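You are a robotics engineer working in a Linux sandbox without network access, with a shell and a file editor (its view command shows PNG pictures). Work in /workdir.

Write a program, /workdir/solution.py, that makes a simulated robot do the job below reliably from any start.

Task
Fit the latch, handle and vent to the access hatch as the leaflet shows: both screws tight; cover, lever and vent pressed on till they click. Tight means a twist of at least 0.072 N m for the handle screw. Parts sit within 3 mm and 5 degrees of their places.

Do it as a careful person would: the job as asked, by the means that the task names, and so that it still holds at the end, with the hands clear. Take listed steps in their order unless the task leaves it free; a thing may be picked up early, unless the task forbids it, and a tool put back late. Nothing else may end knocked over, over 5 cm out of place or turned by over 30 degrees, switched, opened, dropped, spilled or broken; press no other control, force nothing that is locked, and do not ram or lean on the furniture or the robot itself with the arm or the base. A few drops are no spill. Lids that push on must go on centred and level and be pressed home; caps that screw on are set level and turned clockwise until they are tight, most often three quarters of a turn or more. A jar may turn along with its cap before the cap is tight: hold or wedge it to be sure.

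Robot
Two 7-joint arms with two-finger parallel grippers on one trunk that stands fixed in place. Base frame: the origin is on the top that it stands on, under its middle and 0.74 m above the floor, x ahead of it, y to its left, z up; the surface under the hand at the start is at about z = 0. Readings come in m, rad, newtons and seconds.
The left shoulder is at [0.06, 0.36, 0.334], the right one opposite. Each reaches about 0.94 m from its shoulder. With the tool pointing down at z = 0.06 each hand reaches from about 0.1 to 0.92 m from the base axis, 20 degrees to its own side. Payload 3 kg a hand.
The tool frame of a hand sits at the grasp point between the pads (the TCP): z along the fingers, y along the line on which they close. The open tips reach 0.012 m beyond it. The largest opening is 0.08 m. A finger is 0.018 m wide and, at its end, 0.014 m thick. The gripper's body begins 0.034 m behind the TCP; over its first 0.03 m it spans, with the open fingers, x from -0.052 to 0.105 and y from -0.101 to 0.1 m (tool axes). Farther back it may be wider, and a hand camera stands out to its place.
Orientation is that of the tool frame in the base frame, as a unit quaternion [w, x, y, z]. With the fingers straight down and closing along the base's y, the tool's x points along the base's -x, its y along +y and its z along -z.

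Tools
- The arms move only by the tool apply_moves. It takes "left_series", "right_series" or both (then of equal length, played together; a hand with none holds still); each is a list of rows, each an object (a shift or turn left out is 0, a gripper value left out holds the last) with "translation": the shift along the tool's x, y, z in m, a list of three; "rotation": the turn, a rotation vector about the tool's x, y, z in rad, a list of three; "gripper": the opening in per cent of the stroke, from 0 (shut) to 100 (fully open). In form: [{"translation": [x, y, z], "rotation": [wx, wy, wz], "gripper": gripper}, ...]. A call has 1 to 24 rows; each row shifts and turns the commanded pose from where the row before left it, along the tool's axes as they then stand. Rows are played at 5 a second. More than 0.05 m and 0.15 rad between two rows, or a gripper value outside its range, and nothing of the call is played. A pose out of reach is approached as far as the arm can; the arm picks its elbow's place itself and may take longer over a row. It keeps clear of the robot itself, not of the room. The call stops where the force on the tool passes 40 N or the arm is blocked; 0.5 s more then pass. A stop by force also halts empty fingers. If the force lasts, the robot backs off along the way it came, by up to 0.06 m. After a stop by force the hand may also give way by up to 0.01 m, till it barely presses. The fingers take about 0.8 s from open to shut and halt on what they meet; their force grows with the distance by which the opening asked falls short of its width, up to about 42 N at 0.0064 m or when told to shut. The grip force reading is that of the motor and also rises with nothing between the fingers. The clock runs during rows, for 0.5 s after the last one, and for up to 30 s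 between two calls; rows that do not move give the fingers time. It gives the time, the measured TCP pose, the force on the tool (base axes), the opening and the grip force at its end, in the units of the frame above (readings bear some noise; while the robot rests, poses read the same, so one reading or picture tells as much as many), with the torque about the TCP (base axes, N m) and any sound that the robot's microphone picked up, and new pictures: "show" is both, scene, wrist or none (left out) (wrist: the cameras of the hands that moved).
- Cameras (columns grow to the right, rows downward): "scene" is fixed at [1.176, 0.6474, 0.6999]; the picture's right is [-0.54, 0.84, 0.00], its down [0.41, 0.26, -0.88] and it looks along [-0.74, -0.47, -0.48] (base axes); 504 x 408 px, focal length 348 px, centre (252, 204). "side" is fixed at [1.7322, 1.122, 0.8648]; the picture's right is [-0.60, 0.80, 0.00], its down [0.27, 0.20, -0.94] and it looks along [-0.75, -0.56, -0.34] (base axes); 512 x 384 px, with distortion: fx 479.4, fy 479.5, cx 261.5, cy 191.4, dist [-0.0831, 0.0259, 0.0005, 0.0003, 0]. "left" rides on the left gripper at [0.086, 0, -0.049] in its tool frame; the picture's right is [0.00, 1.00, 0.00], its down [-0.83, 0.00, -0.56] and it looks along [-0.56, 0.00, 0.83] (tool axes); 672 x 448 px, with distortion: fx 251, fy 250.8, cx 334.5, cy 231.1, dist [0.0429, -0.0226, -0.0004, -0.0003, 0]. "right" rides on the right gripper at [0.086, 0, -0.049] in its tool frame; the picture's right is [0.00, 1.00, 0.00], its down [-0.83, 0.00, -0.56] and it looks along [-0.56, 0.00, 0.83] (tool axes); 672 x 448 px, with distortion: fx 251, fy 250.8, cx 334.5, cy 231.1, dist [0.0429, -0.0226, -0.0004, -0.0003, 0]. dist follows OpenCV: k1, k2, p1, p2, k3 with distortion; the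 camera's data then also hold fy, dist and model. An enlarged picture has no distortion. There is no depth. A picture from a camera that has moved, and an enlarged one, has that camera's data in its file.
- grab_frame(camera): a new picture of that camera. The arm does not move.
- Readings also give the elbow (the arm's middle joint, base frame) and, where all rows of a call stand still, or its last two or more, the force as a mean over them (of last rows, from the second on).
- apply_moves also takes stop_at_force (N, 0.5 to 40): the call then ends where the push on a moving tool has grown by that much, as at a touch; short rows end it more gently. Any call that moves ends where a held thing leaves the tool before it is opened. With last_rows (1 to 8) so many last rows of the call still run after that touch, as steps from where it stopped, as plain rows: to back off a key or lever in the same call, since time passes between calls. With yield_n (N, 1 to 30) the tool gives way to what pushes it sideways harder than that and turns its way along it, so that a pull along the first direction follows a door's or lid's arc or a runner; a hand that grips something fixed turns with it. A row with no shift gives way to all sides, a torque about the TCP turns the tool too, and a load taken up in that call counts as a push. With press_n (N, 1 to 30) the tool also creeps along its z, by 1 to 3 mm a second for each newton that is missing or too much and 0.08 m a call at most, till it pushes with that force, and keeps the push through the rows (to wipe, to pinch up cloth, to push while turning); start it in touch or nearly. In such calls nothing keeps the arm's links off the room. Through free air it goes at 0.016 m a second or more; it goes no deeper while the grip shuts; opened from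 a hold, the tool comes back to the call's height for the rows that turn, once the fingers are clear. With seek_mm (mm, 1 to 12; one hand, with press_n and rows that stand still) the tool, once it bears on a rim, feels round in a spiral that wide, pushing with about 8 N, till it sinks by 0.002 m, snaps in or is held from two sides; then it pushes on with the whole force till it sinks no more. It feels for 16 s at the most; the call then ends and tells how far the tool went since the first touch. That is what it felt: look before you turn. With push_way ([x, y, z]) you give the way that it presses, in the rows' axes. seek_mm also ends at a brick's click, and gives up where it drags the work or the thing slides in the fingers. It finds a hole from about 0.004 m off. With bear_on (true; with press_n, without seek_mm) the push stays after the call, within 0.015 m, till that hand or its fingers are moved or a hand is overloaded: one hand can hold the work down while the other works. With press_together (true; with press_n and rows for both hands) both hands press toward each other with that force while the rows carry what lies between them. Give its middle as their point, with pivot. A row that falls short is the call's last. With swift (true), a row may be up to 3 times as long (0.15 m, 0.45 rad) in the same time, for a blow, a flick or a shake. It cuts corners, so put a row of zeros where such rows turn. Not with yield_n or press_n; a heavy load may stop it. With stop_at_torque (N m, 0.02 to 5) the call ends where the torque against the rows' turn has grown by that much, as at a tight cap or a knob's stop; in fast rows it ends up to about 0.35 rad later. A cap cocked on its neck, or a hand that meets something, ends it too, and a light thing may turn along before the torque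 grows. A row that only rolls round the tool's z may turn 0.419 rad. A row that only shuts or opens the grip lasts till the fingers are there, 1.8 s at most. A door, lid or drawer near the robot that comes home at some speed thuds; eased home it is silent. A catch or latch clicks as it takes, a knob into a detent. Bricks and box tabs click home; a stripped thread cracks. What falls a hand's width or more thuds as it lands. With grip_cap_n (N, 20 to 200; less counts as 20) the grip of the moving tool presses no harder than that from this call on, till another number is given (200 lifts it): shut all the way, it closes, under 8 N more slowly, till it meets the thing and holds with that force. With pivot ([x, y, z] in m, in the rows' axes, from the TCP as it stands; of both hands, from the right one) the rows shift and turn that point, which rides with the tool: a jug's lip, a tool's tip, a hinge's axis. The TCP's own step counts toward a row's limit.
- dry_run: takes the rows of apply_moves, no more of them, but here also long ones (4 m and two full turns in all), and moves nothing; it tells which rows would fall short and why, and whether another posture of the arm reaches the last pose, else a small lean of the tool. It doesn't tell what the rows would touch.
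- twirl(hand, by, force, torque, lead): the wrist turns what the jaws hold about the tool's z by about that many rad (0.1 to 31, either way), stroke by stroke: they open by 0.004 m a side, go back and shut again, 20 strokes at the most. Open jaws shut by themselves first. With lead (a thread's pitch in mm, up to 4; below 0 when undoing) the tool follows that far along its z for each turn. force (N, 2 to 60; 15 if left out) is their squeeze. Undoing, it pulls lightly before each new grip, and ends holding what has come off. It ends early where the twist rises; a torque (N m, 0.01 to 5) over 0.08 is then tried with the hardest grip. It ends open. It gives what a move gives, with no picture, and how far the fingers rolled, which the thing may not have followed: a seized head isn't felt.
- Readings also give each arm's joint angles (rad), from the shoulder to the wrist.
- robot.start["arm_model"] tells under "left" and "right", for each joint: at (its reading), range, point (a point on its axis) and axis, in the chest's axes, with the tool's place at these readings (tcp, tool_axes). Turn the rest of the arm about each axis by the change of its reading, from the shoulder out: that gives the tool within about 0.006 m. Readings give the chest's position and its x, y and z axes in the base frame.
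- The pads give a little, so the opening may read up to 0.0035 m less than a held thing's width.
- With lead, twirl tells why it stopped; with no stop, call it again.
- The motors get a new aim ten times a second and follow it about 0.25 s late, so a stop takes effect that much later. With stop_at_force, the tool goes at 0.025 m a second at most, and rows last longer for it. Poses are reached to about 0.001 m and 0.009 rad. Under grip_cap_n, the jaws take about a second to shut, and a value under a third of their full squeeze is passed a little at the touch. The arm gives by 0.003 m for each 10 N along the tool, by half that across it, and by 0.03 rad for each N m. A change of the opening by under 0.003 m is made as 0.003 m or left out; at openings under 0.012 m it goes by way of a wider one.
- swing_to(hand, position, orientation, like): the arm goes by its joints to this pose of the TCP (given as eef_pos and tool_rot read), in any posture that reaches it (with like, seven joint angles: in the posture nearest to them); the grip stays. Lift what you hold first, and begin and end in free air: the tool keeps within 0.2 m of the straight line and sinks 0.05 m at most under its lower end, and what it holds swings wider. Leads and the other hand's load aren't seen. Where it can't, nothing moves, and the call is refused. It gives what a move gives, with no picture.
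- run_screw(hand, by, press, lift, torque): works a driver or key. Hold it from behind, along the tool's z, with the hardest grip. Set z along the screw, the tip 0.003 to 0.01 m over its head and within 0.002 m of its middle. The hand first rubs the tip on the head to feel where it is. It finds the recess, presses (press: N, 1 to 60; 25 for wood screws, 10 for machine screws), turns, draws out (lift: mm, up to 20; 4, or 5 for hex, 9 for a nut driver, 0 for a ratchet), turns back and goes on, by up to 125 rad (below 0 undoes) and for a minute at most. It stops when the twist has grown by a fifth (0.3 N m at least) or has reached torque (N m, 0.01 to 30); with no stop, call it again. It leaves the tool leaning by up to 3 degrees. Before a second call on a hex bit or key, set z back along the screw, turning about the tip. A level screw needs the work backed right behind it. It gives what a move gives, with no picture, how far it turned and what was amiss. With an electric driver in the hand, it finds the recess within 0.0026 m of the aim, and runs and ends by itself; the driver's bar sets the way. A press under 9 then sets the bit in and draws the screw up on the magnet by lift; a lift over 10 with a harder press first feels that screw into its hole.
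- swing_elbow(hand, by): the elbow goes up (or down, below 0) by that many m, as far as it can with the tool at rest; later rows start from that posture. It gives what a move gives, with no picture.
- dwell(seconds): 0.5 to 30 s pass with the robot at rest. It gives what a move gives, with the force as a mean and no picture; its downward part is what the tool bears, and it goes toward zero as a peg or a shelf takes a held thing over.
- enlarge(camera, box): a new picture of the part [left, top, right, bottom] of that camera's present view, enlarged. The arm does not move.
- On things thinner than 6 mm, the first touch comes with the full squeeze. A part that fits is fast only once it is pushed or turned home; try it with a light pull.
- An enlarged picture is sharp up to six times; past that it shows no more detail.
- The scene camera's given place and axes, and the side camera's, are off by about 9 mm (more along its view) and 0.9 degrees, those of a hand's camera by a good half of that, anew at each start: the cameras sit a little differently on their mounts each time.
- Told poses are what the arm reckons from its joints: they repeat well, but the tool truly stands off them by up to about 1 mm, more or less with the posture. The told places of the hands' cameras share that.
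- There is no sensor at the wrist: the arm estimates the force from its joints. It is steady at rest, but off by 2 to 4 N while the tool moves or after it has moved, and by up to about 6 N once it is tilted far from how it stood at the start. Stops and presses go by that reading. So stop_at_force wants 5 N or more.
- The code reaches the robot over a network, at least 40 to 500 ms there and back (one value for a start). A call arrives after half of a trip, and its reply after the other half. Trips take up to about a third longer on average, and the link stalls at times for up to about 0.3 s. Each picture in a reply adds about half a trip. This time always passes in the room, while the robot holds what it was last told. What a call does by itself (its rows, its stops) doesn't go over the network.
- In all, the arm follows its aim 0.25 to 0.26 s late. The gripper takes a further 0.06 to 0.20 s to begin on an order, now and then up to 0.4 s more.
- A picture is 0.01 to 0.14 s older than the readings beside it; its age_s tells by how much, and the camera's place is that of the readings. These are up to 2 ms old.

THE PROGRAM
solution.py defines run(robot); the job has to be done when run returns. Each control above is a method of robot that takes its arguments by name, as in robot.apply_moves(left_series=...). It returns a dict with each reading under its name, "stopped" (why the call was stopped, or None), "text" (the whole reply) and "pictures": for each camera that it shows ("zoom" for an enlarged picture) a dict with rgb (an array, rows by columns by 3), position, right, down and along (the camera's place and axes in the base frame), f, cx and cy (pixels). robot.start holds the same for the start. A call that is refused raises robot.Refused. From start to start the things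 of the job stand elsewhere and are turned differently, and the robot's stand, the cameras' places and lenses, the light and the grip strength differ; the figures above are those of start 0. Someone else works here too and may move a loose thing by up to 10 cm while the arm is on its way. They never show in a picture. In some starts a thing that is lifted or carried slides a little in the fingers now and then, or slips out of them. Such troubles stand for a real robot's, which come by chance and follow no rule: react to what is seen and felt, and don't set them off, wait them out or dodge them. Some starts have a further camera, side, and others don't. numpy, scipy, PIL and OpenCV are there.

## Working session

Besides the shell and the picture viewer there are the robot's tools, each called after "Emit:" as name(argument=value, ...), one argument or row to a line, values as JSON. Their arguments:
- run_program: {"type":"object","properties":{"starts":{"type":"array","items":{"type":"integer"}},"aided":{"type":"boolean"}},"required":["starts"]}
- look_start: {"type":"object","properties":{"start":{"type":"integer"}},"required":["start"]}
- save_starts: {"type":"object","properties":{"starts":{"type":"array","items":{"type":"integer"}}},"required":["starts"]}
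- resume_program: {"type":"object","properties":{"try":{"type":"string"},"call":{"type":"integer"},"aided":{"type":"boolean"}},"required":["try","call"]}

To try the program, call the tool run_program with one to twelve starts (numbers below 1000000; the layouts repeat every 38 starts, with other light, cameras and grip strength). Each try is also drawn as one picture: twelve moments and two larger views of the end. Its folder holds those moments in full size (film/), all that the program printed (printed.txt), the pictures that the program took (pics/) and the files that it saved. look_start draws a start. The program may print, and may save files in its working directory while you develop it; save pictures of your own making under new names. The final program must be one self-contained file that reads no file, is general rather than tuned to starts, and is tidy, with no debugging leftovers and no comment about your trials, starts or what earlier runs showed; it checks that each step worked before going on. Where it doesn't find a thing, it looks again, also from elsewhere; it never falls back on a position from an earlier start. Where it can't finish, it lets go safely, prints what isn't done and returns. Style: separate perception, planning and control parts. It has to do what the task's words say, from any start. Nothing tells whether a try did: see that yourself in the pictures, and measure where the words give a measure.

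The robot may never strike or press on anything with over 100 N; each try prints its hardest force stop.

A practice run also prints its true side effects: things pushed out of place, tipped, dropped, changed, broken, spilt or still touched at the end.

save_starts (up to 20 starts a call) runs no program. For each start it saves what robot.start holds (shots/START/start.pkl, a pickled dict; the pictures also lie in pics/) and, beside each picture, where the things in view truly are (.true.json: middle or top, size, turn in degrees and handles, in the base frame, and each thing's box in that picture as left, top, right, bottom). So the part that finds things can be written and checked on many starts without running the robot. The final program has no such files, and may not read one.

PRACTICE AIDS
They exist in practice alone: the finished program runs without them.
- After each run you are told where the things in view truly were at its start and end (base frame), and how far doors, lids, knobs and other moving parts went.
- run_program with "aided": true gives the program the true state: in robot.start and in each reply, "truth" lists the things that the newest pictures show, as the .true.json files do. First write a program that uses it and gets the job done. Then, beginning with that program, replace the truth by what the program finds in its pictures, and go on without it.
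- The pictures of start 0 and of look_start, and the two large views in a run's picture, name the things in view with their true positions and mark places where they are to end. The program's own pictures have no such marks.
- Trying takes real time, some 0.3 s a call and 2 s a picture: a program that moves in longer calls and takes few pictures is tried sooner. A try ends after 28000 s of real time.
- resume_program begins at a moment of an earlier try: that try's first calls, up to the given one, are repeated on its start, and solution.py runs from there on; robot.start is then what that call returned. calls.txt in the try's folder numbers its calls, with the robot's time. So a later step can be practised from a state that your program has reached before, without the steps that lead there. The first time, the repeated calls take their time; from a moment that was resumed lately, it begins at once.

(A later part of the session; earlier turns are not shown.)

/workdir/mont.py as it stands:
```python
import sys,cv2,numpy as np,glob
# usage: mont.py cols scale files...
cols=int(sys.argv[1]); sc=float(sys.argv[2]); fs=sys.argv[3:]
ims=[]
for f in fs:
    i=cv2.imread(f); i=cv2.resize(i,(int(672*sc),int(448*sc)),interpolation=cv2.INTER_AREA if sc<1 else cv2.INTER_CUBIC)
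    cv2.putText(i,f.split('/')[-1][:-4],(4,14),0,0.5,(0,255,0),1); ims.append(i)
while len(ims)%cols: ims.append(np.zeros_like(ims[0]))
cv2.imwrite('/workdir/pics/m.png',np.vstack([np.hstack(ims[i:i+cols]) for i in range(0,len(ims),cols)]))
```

Emit:
run_program(
  starts=[12],
  aided=true,
)

```text
start 12: the program ran to its end; ended at 129 s after 90 calls; force stops 0; side effects: none; picture: runs/014_start12/film.png
truly, at the start (base frame, m): access hatch middle [0.517, 0.104, 0.029], turned 177.0 degrees; tubular latch middle [0.525, 0.288, 0.009], turned 40.0 degrees; square spindle middle [0.261, 0.212, 0.04], turned 180.0 degrees; spring cassette middle [0.81, 0.22, 0.005], turned -17.0 degrees; inner rose plate middle [0.737, 0.135, 0.005], turned 3.0 degrees; handle screw middle [0.439, 0.292, 0.003], turned 143.0 degrees; handle screw middle [0.449, 0.242, 0.003], turned 136.0 degrees; rose cover middle [0.661, 0.26, 0.008], turned -94.0 degrees; lever handle middle [0.334, 0.293, 0.034], turned -90.0 degrees; round vent middle [0.792, 0.282, 0.011], turned -180.0 degrees; access hatch leaflet middle [0.528, -0.114, 0.203], turned 180.0 degrees; electric cross screwdriver middle [0.293, 0.091, 0.159], turned 180.0 degrees; heating manifold leaflet middle [0.522, -0.331, 0.203], turned 0.0 degrees
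truly, at the end (base frame, m): access hatch middle [0.517, 0.104, 0.029], turned 177.0 degrees; tubular latch middle [0.458, 0.177, 0.031], turned 177.0 degrees; square spindle middle [0.457, 0.151, 0.054], turned 177.0 degrees; spring cassette middle [0.457, 0.151, 0.045], turned -63.0 degrees; inner rose plate middle [0.457, 0.15, 0.057], turned -3.0 degrees; handle screw middle [0.439, 0.291, 0.003], turned -152.0 degrees; handle screw middle [0.449, 0.242, 0.003], turned 136.0 degrees; rose cover middle [0.661, 0.26, 0.008], turned -94.0 degrees; lever handle middle [0.334, 0.293, 0.034], turned -90.0 degrees; round vent middle [0.792, 0.282, 0.011], turned -180.0 degrees; electric cross screwdriver middle [0.293, 0.091, 0.159], turned 180.0 degrees; access hatch leaflet middle [0.528, -0.114, 0.203], turned 180.0 degrees; heating manifold leaflet middle [0.522, -0.331, 0.203], turned 0.0 degrees
truly, parts that move: electric cross screwdriver shaft turns from 0 (shut) to 360 (open) degrees: -0 at the start, -0 to -0 on the way, -0 at the end
d; the commanded pose now lies on the row's line, as far along as the tool got 
 refit spindle 0.91 0.60 (array([-0.61, -0.77,  0.02]), array([0.01, 0.01, 1.23]))
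(array([-0.61, -0.77,  0.02]), array([0.01, 0.01, 1.23]))
  TRUTH spindle [-62.4  39.3  54. ] yaw 0.0 tilt 0 [0.018, 0.09] hatch [0.517, 0.104, 0.029] 177.0
CHECKPOINT spindle call 50 t 75.0
 refit cassette 0.86 1.00 (array([ 0.17, -0.08,  0.  ]), array([ 0.  , -0.  ,  0.63]))
 at grasp err (array([-0.39, -0.38, -0.05]), array([ 0.1 , -0.13,  0.06])) [0.7 1.  1.7] None lean 0 pinch [0.   0.   7.75]
 gap 0.0223 45.1 [0.7 0.8 1.8]
 inhand 0.84 0.78 (array([-0.34, -0.37, -1.  ]), array([-0.12,  1.  , -0.01])) gap 0.0223
 rehatch 0.94 0.49 (array([ 0.08, -0.11,  0.  ]), array([0.  , 0.  , 0.01]))
 inhand 0.88 0.78 (array([-0.02, -0.  ,  0.01]), array([ 0.03, -0.03, -0.  ])) gap 0.0223
  in F [-0.2  0.  -0.3] off (array([-0.18,  0.15,  1.61]), array([0.08, 0.03, 0.16]))  
 refit cassette 0.27 0.61 (array([ 0.12, -0.09,  0.51]), array([1.68, 0.37, 0.02]))
(array([ -0.06,   0.06, -50.38]), array([1.76, 0.4 , 0.18]))
  TRUTH cassette [-62.4  39.3  45. ] yaw -240.0 tilt 0 [0.041, 0.05] hatch [0.517, 0.104, 0.029] 177.0
  TRUTH spindle [-62.4  39.3  54. ] yaw 0.0 tilt 0 [0.018, 0.09] hatch [0.517, 0.104, 0.029] 177.0
CHECKPOINT cassette call 65 t 101.3
 refit plate 0.76 1.00 (array([ 0.8 , -0.62,  0.  ]), array([ 0.  , -0.  , -0.46]))
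 at grasp err (array([ 0.12,  0.28, -0.05]), array([-0.11, -0.  ,  0.02])) [1.  0.1 1. ] None lean 0 pinch [ 0.    0.   16.65]
 gap 0.0512 45.2 [1.1 0.2 1.2]
 inhand 0.92 0.91 (array([ 0.11,  0.28, -1.15]), array([-0.16, -0.29, -0.12])) gap 0.0512
 rehatch 0.96 0.22 (array([0.06, 0.5 , 0.  ]), array([ 0. ,  0. , -0.1]))
 inhand 0.90 0.91 (array([0.02, 0.01, 0.01]), array([ 0.01,  0.15, -0.07])) gap 0.0512
  in F [0.8 0.4 2.4] off (array([ 0.25, -0.28, -1.06]), array([0.03, 0.21, 0.41]))  
 refit plate 0.88 0.72 (array([-0.64,  0.14, -0.26]), array([ 0.09, -0.34,  0.02]))
(array([-0.39, -0.14, 52.19]), array([ 0.13, -0.12,  0.43]))
  TRUTH plate [-62.3  38.3  57. ] yaw -180.0 tilt 0 [0.052, 0.062] hatch [0.517, 0.104, 0.029] 177.0
  TRUTH spindle [-62.4  39.3  54. ] yaw 0.0 tilt 0 [0.018, 0.09] hatch [0.517, 0.104, 0.029] 177.0
CHECKPOINT plate call 81 t 122.0
screw0 0.7298322642439699 (array([444.66, 285.75,   5.01]), array([114.21, -35.06, 102.47]))
screw1 0.6768232949354205 (array([445.78, 232.53,   5.01]), array([ 62.92, -80.28,  56.45]))
CHECKPOINT screws call 88 t 128.3
```

```bash
cd /workdir; R=$(ls -d runs/* | tail -1); cut -c1-170 $R/printed.txt | head -24 | tail -17; python3 mont.py 5 0.48 $(ls $R/my/*.png | tail -15)
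```

```text
  TRUTH latch [-62.6  63.3  31. ] yaw 0.0 tilt 0 [0.022, 0.041] hatch [0.517, 0.104, 0.029] 177.0
CHECKPOINT latch call 32 t 50.3
 refit spindle 0.93 0.77 (array([ 0.24,  0.7 , -0.  ]), array([-0.61, -0.09,  0.04]))
 at grasp err (array([ 0.08, -0.3 ,  0.37]), array([ 0.15, -0.  ,  0.04])) [ 0.4 -0.1 -0.5] None lean 7 pinch [ 3.52  0.   29.77]
 gap 0.008 45.3 [ 0.4 -0.1 -0.6]
 inhand 0.90 0.70 (array([-0.97, -0.45, -0.52]), array([-0.02,  0.58, -0.45])) gap 0.008
[ 2.272 -0.457 -1.466  2.824  2.176 -0.45  -3.019]
REFUSED swing_to {'hand': '', 'position': [0.457, 0.151, 0.138], 'orientation': [0.048, 0.726, 0.684, -0.052], 'like': [1.905, 0.439, -1.371, 2.531, 0.966, 0.693, -1.878]
REFUSED swing_to {'hand': '', 'position': [0.431, 0.143, 0.15], 'orientation': [0.236, 0.688, 0.685, -0.039], 'like': [2.089, -0.009, -1.418, 2.678, 1.571, 0.121, -2.448]
 rehatch 0.91 0.48 (array([ 0.07, -0.13,  0.  ]), array([0.  , 0.  , 0.04]))
 inhand 0.88 0.69 (array([-1.53,  0.24,  0.79]), array([0.15, 0.83, 0.09])) gap 0.008
  in F [ 0.3  0.4 -0.6] off (array([-0.37, -0.02,  0.12]), array([-0.19, -0.1 ,  0.08])) stopped in row 8 (left hand): the force on the tool changed by as much as was ask
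 refit spindle 0.91 0.60 (array([-0.61, -0.77,  0.02]), array([0.01, 0.01, 1.23]))
(array([-0.61, -0.77,  0.02]), array([0.01, 0.01, 1.23]))
  TRUTH spindle [-62.4  39.3  54. ] yaw 0.0 tilt 0 [0.018, 0.09] hatch [0.517, 0.104, 0.029] 177.0
CHECKPOINT spindle call 50 t 75.0
 refit cassette 0.86 1.00 (array([ 0.17, -0.08,  0.  ]), array([ 0.  , -0.  ,  0.63]))
```

View /workdir/pics/m.png

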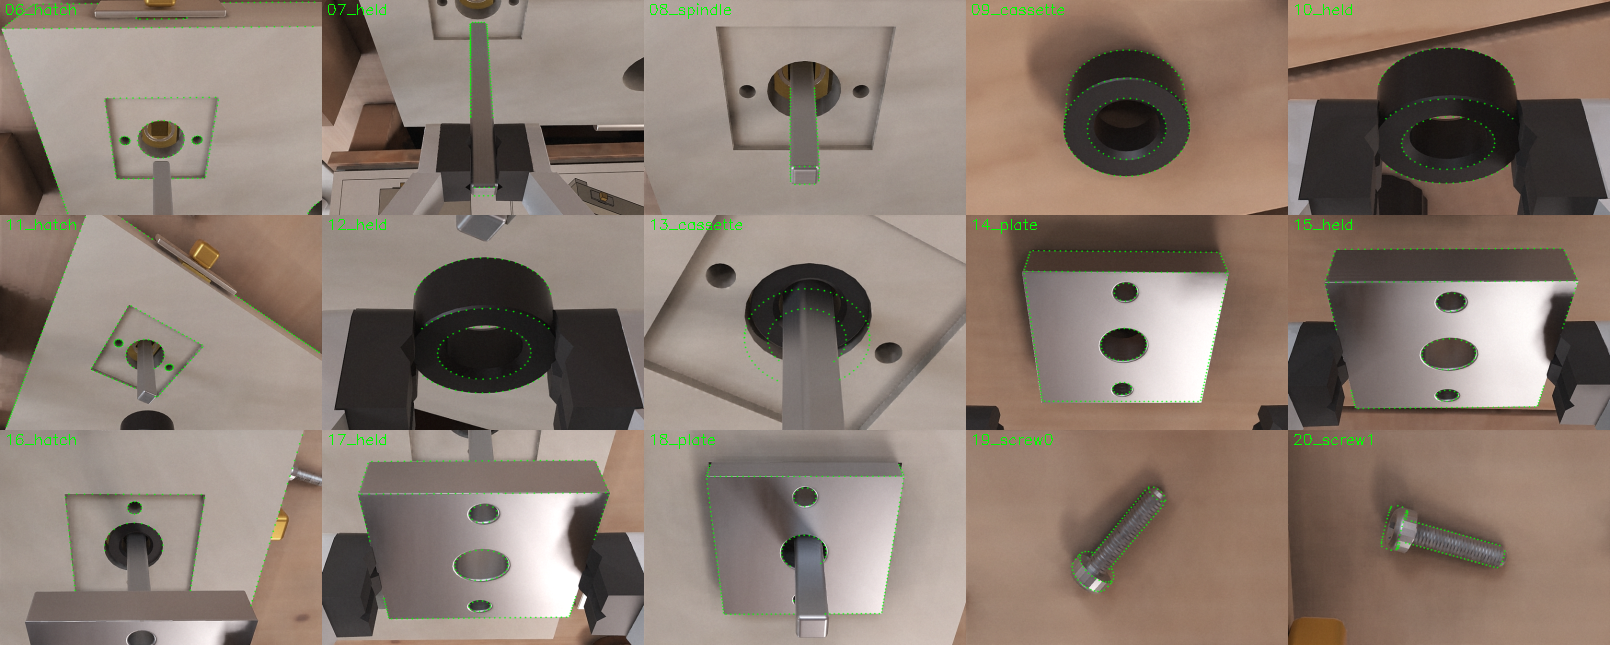

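```bash
cd /workdir; wc -l src/*.py dev/*.py
```

```text
  115 src/a_geometry.py
   99 src/b_models.py
  141 src/b_parts.py
  237 src/c_perception.py
  108 src/d_kinematics.py
  222 src/e_planning.py
  167 src/f_choices.py
  107 src/g_control.py
   69 dev/base.py
   90 dev/dims.py
   29 dev/exp.py
   54 dev/h.py
   42 dev/lay.py
    5 dev/lib.py
   26 dev/rect.py
   17 dev/t1.py
   15 dev/vis.py
   78 dev/x.py
 1621 total
```

```bash
cd /workdir; cat src/a_geometry.py src/b_models.py src/b_parts.py
```

```text
"""Fits the latch, handle and vent to the access hatch, in the order of the leaflet.

The file has five parts: geometry, models, perception, planning and control, followed by the job.
Lengths are in metres, angles in radians, and poses are 4 x 4 matrices.
"""
import collections
import functools
import itertools
import math

import cv2
import numpy as np
from scipy import ndimage
from scipy.sparse import csgraph
from scipy.spatial.transform import Rotation

MM = 0.001
DEG = math.pi / 180
EX, EY, EZ = np.eye(3)


# ======================================================================================
# Geometry
# ======================================================================================

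def unit(v):
    v = np.asarray(v, float)
    return v / np.maximum(np.linalg.norm(v, axis=-1, keepdims=True), 1e-12)


def skew(v):
    return np.array([[0, -v[2], v[1]], [v[2], 0, -v[0]], [-v[1], v[0], 0]])


def rotations(axis, angles):
    """Rotation matrices about one axis, for an array of angles."""
    k = skew(axis)
    angles = np.asarray(angles, float)[..., None, None]
    return np.eye(3) + np.sin(angles) * k + (1 - np.cos(angles)) * (k @ k)


def rotation_of(vector):
    angle = float(np.linalg.norm(vector))
    return rotations(np.asarray(vector) / angle, angle) if angle > 1e-12 else np.eye(3)


def vector_of(rotation):
    return Rotation.from_matrix(rotation).as_rotvec()


def frame(position=(0, 0, 0), rotation=None):
    pose = np.eye(4)
    pose[:3, 3] = position
    if rotation is not None:
        pose[:3, :3] = rotation
    return pose


def shift(x=0.0, y=0.0, z=0.0):
    return frame((x, y, z))


def turn(axis, angle):
    return frame(rotation=rotations(axis, angle))


def flat(x, y, z, yaw):
    return frame((x, y, z), rotations(EZ, yaw))


def inverse(pose):
    return frame(-pose[:3, :3].T @ pose[:3, 3], pose[:3, :3].T)


def moved(pose, offset):
    """The pose shifted along the axes that it is given in."""
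    return frame(pose[:3, 3] + offset, pose[:3, :3])


def apply(pose, points):
    return np.asarray(points, float) @ pose[:3, :3].T + pose[:3, 3]


def place_of(pose):
    return pose[:3, 3].copy()


def yaw_of(pose):
    return math.atan2(pose[1, 0], pose[0, 0])


def wrap(angle):
    return (angle + math.pi) % (2 * math.pi) - math.pi


def angle_between(a, b):
    return math.acos(float(np.clip(unit(a) @ unit(b), -1, 1)))


def difference(a, b):
    """Distance and angle between two poses."""
    cosine = (np.trace(a[:3, :3].T @ b[:3, :3]) - 1) / 2
    return float(np.linalg.norm(a[:3, 3] - b[:3, 3])), math.acos(float(np.clip(cosine, -1, 1)))


def blend(a, b, share):
    step = vector_of(a[:3, :3].T @ b[:3, :3]) * share
    return frame(a[:3, 3] + (b[:3, 3] - a[:3, 3]) * share, a[:3, :3] @ rotation_of(step))


def axes_from(z, y):
    """The rotation whose z axis is z and whose y axis is as near to y as it can be."""
    z = unit(z)
    x = unit(np.cross(y, z))
    return np.column_stack([x, np.cross(z, x), z])


# ======================================================================================
# Models of the things (all sizes in this part are given in millimetres)
# ======================================================================================

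class Shape:
    """A thing's solids, for clearance and hiding, and points along its edges, for matching pictures.

    An edge point has a tangent, the normals of the two faces that meet there, the radius to which
    the edge is rounded, and the direction in which the picture is known to be darker (or zeros).
    """

    def __init__(self, spacing=2.0):
        self.spacing = spacing * MM
        self.solids = []
        self.edges = np.zeros((0, 16))
        self.owners = []

    def add_edges(self, points, tangents, first, second, radius=0.0, darker=(0, 0, 0)):
        columns = [np.broadcast_to(c, points.shape) for c in (points, tangents, first, second, darker)]
        self.edges = np.vstack([self.edges, np.column_stack(columns + [np.full(len(points), radius)])])
        self.owners += [len(self.solids) - 1] * len(points)

    def add_line(self, a, b, first, second, radius=0.0, darker=(0, 0, 0)):
        count = max(2, round(np.linalg.norm(b - a) / self.spacing))
        points = a + np.outer((np.arange(count) + 0.5) / count, b - a)
        self.add_edges(points, unit(b - a), first, second, radius, darker)

    def circle(self, pose, radius):
        count = max(12, round(2 * math.pi * radius / self.spacing))
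        outward = rotations(EZ, np.arange(count) * 2 * math.pi / count)[:, :, 0] @ pose[:3, :3].T
        return pose[:3, 3] + radius * outward, np.cross(pose[:3, 2], outward), outward

    def box(self, xs, ys, zs, radius=0.0, drawn=True, rotation=None):
        low, high = np.array([xs, ys, zs]).T * MM
        pose, half = frame((low + high) / 2, rotation), (high - low) / 2
        self.solids.append((False, pose, half))
        core = half - radius * MM
        for i, j, k in ((0, 1, 2), (1, 2, 0), (2, 0, 1)) if drawn else ():
            for first, second in itertools.product((pose[:3, j], -pose[:3, j]), (pose[:3, k], -pose[:3, k])):
                middle, along = pose[:3, 3] + first * core[j] + second * core[k], pose[:3, i] * core[i]
                self.add_line(middle - along, middle + along, first, second, radius * MM)
        return self

    def cylinder(self, diameter, zs, centre=(0, 0), radius=0.0, rims=(-1, 1), drawn=True):
        size, half = diameter * MM / 2, (zs[1] - zs[0]) * MM / 2
        pose = shift(centre[0] * MM, centre[1] * MM, (zs[0] + zs[1]) * MM / 2)
        self.solids.append((True, pose, np.array([size, size, half])))
        if drawn:
            along = EZ * (half - radius * MM)
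            for end in rims:
                points, tangents, outward = self.circle(moved(pose, end * along), size - radius * MM)
                self.add_edges(points, tangents, outward, end * EZ, radius * MM)
            for first, second in itertools.product((EX, -EX), (EY, -EY)):
                self.add_line(pose[:3, 3] - along, pose[:3, 3] + along, first, second, size)
        return self

    def ring(self, centre, diameter, up=1, dark=1):
        """A circle on a level face; dark is 1 where it is darker inside, -1 where outside."""
        points, tangents, outward = self.circle(frame(np.array(centre) * MM), diameter * MM / 2)
        self.add_edges(points, tangents, up * EZ, up * EZ, darker=-dark * outward)
        return self

    def square(self, centre, size, normal=EZ, dark=1):
        axes = axes_from(normal, EY if abs(normal[2]) else EZ)
        centre, (u, v) = np.array(centre) * MM, (axes[:, :2] * np.array(size) * MM / 2).T
        for out, along in ((u, v), (-u, v), (v, u), (-v, u)):
            self.add_line(centre + out - along, centre + out + along, normal, normal, darker=-dark * unit(out))
        return self

    def finish(self):
        """Drops the edges that lie inside or against another solid."""
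        points, _, first, second, _, radius = self.columns()
        surface = points + unit(first + second) * (radius[:, None] + 0.2 * MM)
        buried = np.zeros(len(points), bool)
        for index, (is_round, pose, half) in enumerate(self.solids):
            buried |= is_inside(is_round, half, apply(inverse(pose), surface)) & (np.array(self.owners) != index)
        self.edges = self.edges[~buried | np.all(first == second, 1)]
        return self

    def columns(self):
        e = self.edges
        return e[:, 0:3], e[:, 3:6], e[:, 6:9], e[:, 9:12], e[:, 12:15], e[:, 15]

    def placed(self, pose):
        return [(is_round, pose @ own, half) for is_round, own, half in self.solids]

    def corners(self):
        """Points that span the thing's convex hull."""
        signs = np.array(list(itertools.product((-1, 1), repeat=3)))
        rim = rotations(EZ, np.arange(16) * math.pi / 8)[:, :, 0]
        return np.vstack([apply(pose, (np.vstack([rim + EZ, rim - EZ]) if is_round else signs) * half)
                          for is_round, pose, half in self.solids])


def is_inside(is_round, half, points):
    inside = np.all(np.abs(points) <= half, -1)
    return inside & (np.hypot(points[..., 0], points[..., 1]) <= half[0]) if is_round else inside


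class Kind:
    """A sort of part: its shape, its symmetries, where it can be pinched and how it can lie.

    A pinch is a point, the line along which the fingers close, the width there, and how far
    the tips have to reach past the point for a safe hold (below zero they may stay short of it).
    A round part is the same after any turn about its z axis.
    """

    def __init__(self, name, shape, pinches=(), turns=1, is_round=False, ups=(EZ,), others=()):
        self.name, self.shape, self.is_round = name, shape.finish(), is_round
        self.pinches = [(np.array(point) * MM, axis, width * MM, past * MM) for point, axis, width, past in pinches]
        turns = 24 if is_round else turns
        self.symmetries = [other @ turn(EZ, 2 * math.pi * i / turns) for other in (np.eye(4), *others)
                           for i in range(turns)]
        self.corners = shape.corners()
        self.middle = (self.corners.min(0) + self.corners.max(0)) / 2
        self.radius = np.linalg.norm(self.corners - self.middle, axis=1).max()
        self.ups = [unit(up) for up in ups]

    def lying(self, up, x, y, yaw, level=0.0):
        """The pose in which the part rests on a level top with that side up and its middle over x, y."""
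        rotation = rotations(EZ, yaw) @ axes_from(up, EY if abs(up[1]) < 0.9 else EZ).T
        middle = rotation @ self.middle
        return frame((x - middle[0], y - middle[1], level - (self.corners @ up).min()), rotation)


HATCH_TOP = 55 * MM
SPINDLE_AXIS = shift(-62 * MM, 38 * MM)
VENT_AXIS = shift(62 * MM, -22 * MM)
SCREW_PITCH = 19.5 * MM


def hatch_shape():
    shape = Shape(3).box((-125, 125), (-95, 95), (15, 55))
    shape.square((-62, 38, 55), (53.4, 53.4)).ring((-62, 38, 52.5), 25.2).ring((62, -22, 55), 45)
    shape.ring((-81.5, 38, 52.5), 5.6).ring((-42.5, 38, 52.5), 5.6).square((-62, 95, 33), (21.6, 20), EY)
    for xs in ((-109, -43), (43, 109)):
        shape.box(xs, (-104, -95), (15, 57), drawn=False)
    return shape.box((-123, 123), (-93, 93), (0, 15), drawn=False)


def latch_shape():
    shape = Shape(1.5).box((-10, 10), (-19, 57.3), (0, 18.4)).box((-28, 28), (57.3, 60.3), (0, 18.4), 0.3)
    shape.box((-7, 7), (58.3, 71), (2.7, 15.7), 2.3)
    return shape.square((0, 0, 18.4), (9.6, 9.6)).square((0, 0, 0), (9.6, 9.6), -EZ)


def plate_shape():
    shape = Shape(1.5).box((-26, 26), (-26, 26), (0, 9.8))
    for z, up in ((9.8, 1), (0, -1)):
        shape.ring((0, 0, z), 13.2, up).ring((-19.5, 0, z), 6, up).ring((19.5, 0, z), 6, up)
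    return shape


def vent_shape():
    shape = Shape(2).cylinder(58, (12, 20.7)).cylinder(43, (0, 12))
    for index, diameter in enumerate((46, 40, 34, 28, 22, 16, 10, 5)):
        shape.ring((0, 0, 20.7), diameter, dark=(-1) ** index)
    return shape


def cover_shape():
    return Shape(1.5).box((-29.5, 29.5), (-29.5, 29.5), (0, 14.8), 0.4).ring((0, 0, 14.8), 15)


def cassette_shape():
    return Shape(1.2).cylinder(24, (0, 9.5)).ring((0, 0, 9.5), 15).ring((0, 0, 0), 15, -1)


def screw_shape():
    return Shape(0.8).cylinder(9.3, (0, 3.6), radius=0.8).cylinder(4.7, (-22, 0), radius=0.9, rims=(-1,))


def lever_shape():
    return Shape(2).cylinder(20, (0, 44), radius=1.5).box((0, 111.5), (-8.4, 8.4), (30.2, 43.6), 2.5)


def driver_shape():
    """Its origin is the tip of the bit."""
    shape = Shape(3).box((-20.7, 20.7), (-20.7, 20.7), (109, 220), 5).cylinder(27, (86, 110), rims=())
    return shape.cylinder(6.9, (0, 87), rims=()).box((-5, 5), (-20, 26), (97, 107), drawn=False)


HATCH = Kind("hatch", hatch_shape())
LATCH = Kind("latch", latch_shape(), [((0, 43, 9.2), EX, 20, -4.5), ((0, 25, 9.2), EZ, 18.4, -4.5),
                                      ((0, 26, 9.2), EX, 20, -4.5)],
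             ups=(EZ, -EZ, (0.972, -0.236, 0), (-0.972, -0.236, 0)))
SPINDLE = Kind("spindle", Shape(1.5).box((-4, 4), (-4, 4), (-36, 36), 0.5),
               [((0, 0, 27), EY, 8, 2), ((0, 0, 0), EY, 8, 1)], turns=4, ups=(EX,), others=[turn(EX, math.pi)])
CASSETTE = Kind("cassette", cassette_shape(), [((0, 0, 4.75), EY, 24, -0.5), ((0, 0, 4.75), EZ, 9.5, 0)],
                is_round=True, ups=(EZ, EX), others=[shift(z=9.5 * MM) @ turn(EX, math.pi)])
PLATE = Kind("plate", plate_shape(), [((0, 0, 4.9), EY, 52, -1.5), ((0, 0, 4.9), EX, 52, -1.5)], turns=2,
             ups=(EZ, -EZ, EX, EY))
SCREW = Kind("screw", screw_shape(), [((0, 0, 1.8), EY, 9.3, 2.5), ((0, 0, -9.2), EZ, 25.6, 1.5),
                                      ((0, 0, -12), EY, 4.7, 1.5)], is_round=True, ups=((0.994, 0, -0.108),))
COVER = Kind("cover", cover_shape(), [((0, 0, 7.4), EY, 59, -3.5)], turns=4, ups=(EZ, -EZ, EX))
LEVER = Kind("lever", lever_shape(), [((38, 0, 37), EY, 16.8, -1.5), ((0, 0, 10), EX, 20, 2),
                                      ((38, 0, 37), EZ, 13.4, -3), ((0, 0, 18), EY, 20, 2)], ups=(EY, -EY, -EZ))
VENT = Kind("vent", vent_shape(), [((0, 0, 16.3), EY, 58, -0.5)], is_round=True, ups=(EZ, -EZ))
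DRIVER = Kind("driver", driver_shape(), [((0, 0, 192), EY, 41.4, 9), ((0, 0, 192), EX, 41.4, 9)])


def holders_shape():
    """The blocks that hold driver, spindle and lever. The origin is on the bench under the driver."""
    shape = Shape(2.5).box((-52.7, 52.7), (-35, 35), (0, 70)).ring((0, 0, 70), 11)
    shape.box((-45, 71), (101.3, 141.3), (0, 20)).ring((-32, 121.3, 20), 12.5)
    shape.ring((10, 121.3, 20), 6.5).ring((52, 121.3, 20), 6.5)
    shape.box((-23.5, 94.5), (187.8, 217.8), (0, 8), 2.5).box((82.5, 94.5), (188, 217.6), (5, 42), 2.5)
    return shape.box((-13, -5), (198.8, 206.8), (8, 34), drawn=False).finish()


def surroundings_shape():
    """What stands round the work, with room to spare, seen from the same origin as the holders."""
    shape = Shape().box((-900, 1500), (-900, 900), (-100, 0), drawn=False)
    shape.box((10, 462), (-340, -88), (0, 82), drawn=False)
    shape.box((10, 462), (-386, -46), (166, 196), drawn=False, rotation=rotations(EX, -54 * DEG))
    shape.box((10, 462), (-560, -285), (0, 350), drawn=False)
    return shape.box((575, 1100), (-900, -80), (0, 900), drawn=False).box((590, 1100), (-80, 270), (0, 90), drawn=False)


HOLDERS = holders_shape()
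SURROUNDINGS = surroundings_shape()
DRIVER_IN_HOLDER = shift(z=6 * MM)
SPINDLE_IN_HOLDER = shift(-32 * MM, 121.3 * MM, 40 * MM)
LEVER_ON_HOLDER = shift(-9 * MM, 202.8 * MM, 12.3 * MM)


def hand_shape(opening):
    """The gripper in the tool frame. The first four solids are the pads."""
    shape, half = Shape(), opening / MM / 2
    for x, zs, ys in ((6, (-6, 12), (0, 14)), (9, (-6, 9), (0, 14)),
                      (10, (-14, -6), (3, 20)), (10.5, (-34, -14), (8, 26))):
        for side in (-1, 1):
            shape.box((-x, x), sorted(side * (half + y) for y in ys), zs, drawn=False)
    for xs, y, zs in (((-22, 22), 103, (-64, -34)), ((-32, 32), 104, (-104, -56)), ((-53, -28), 18, (-84, -43)),
                      ((28, 72), 8, (-104, -68)), ((-46, 46), 100, (-152, -104))):
        shape.box(xs, (-y, y), zs, drawn=False)
    shape.box((73, 98), (-18, 18), (-80, -52), drawn=False, rotation=rotations(EY, -34 * DEG))
    return shape.cylinder(96, (-200, -152), drawn=False)
```

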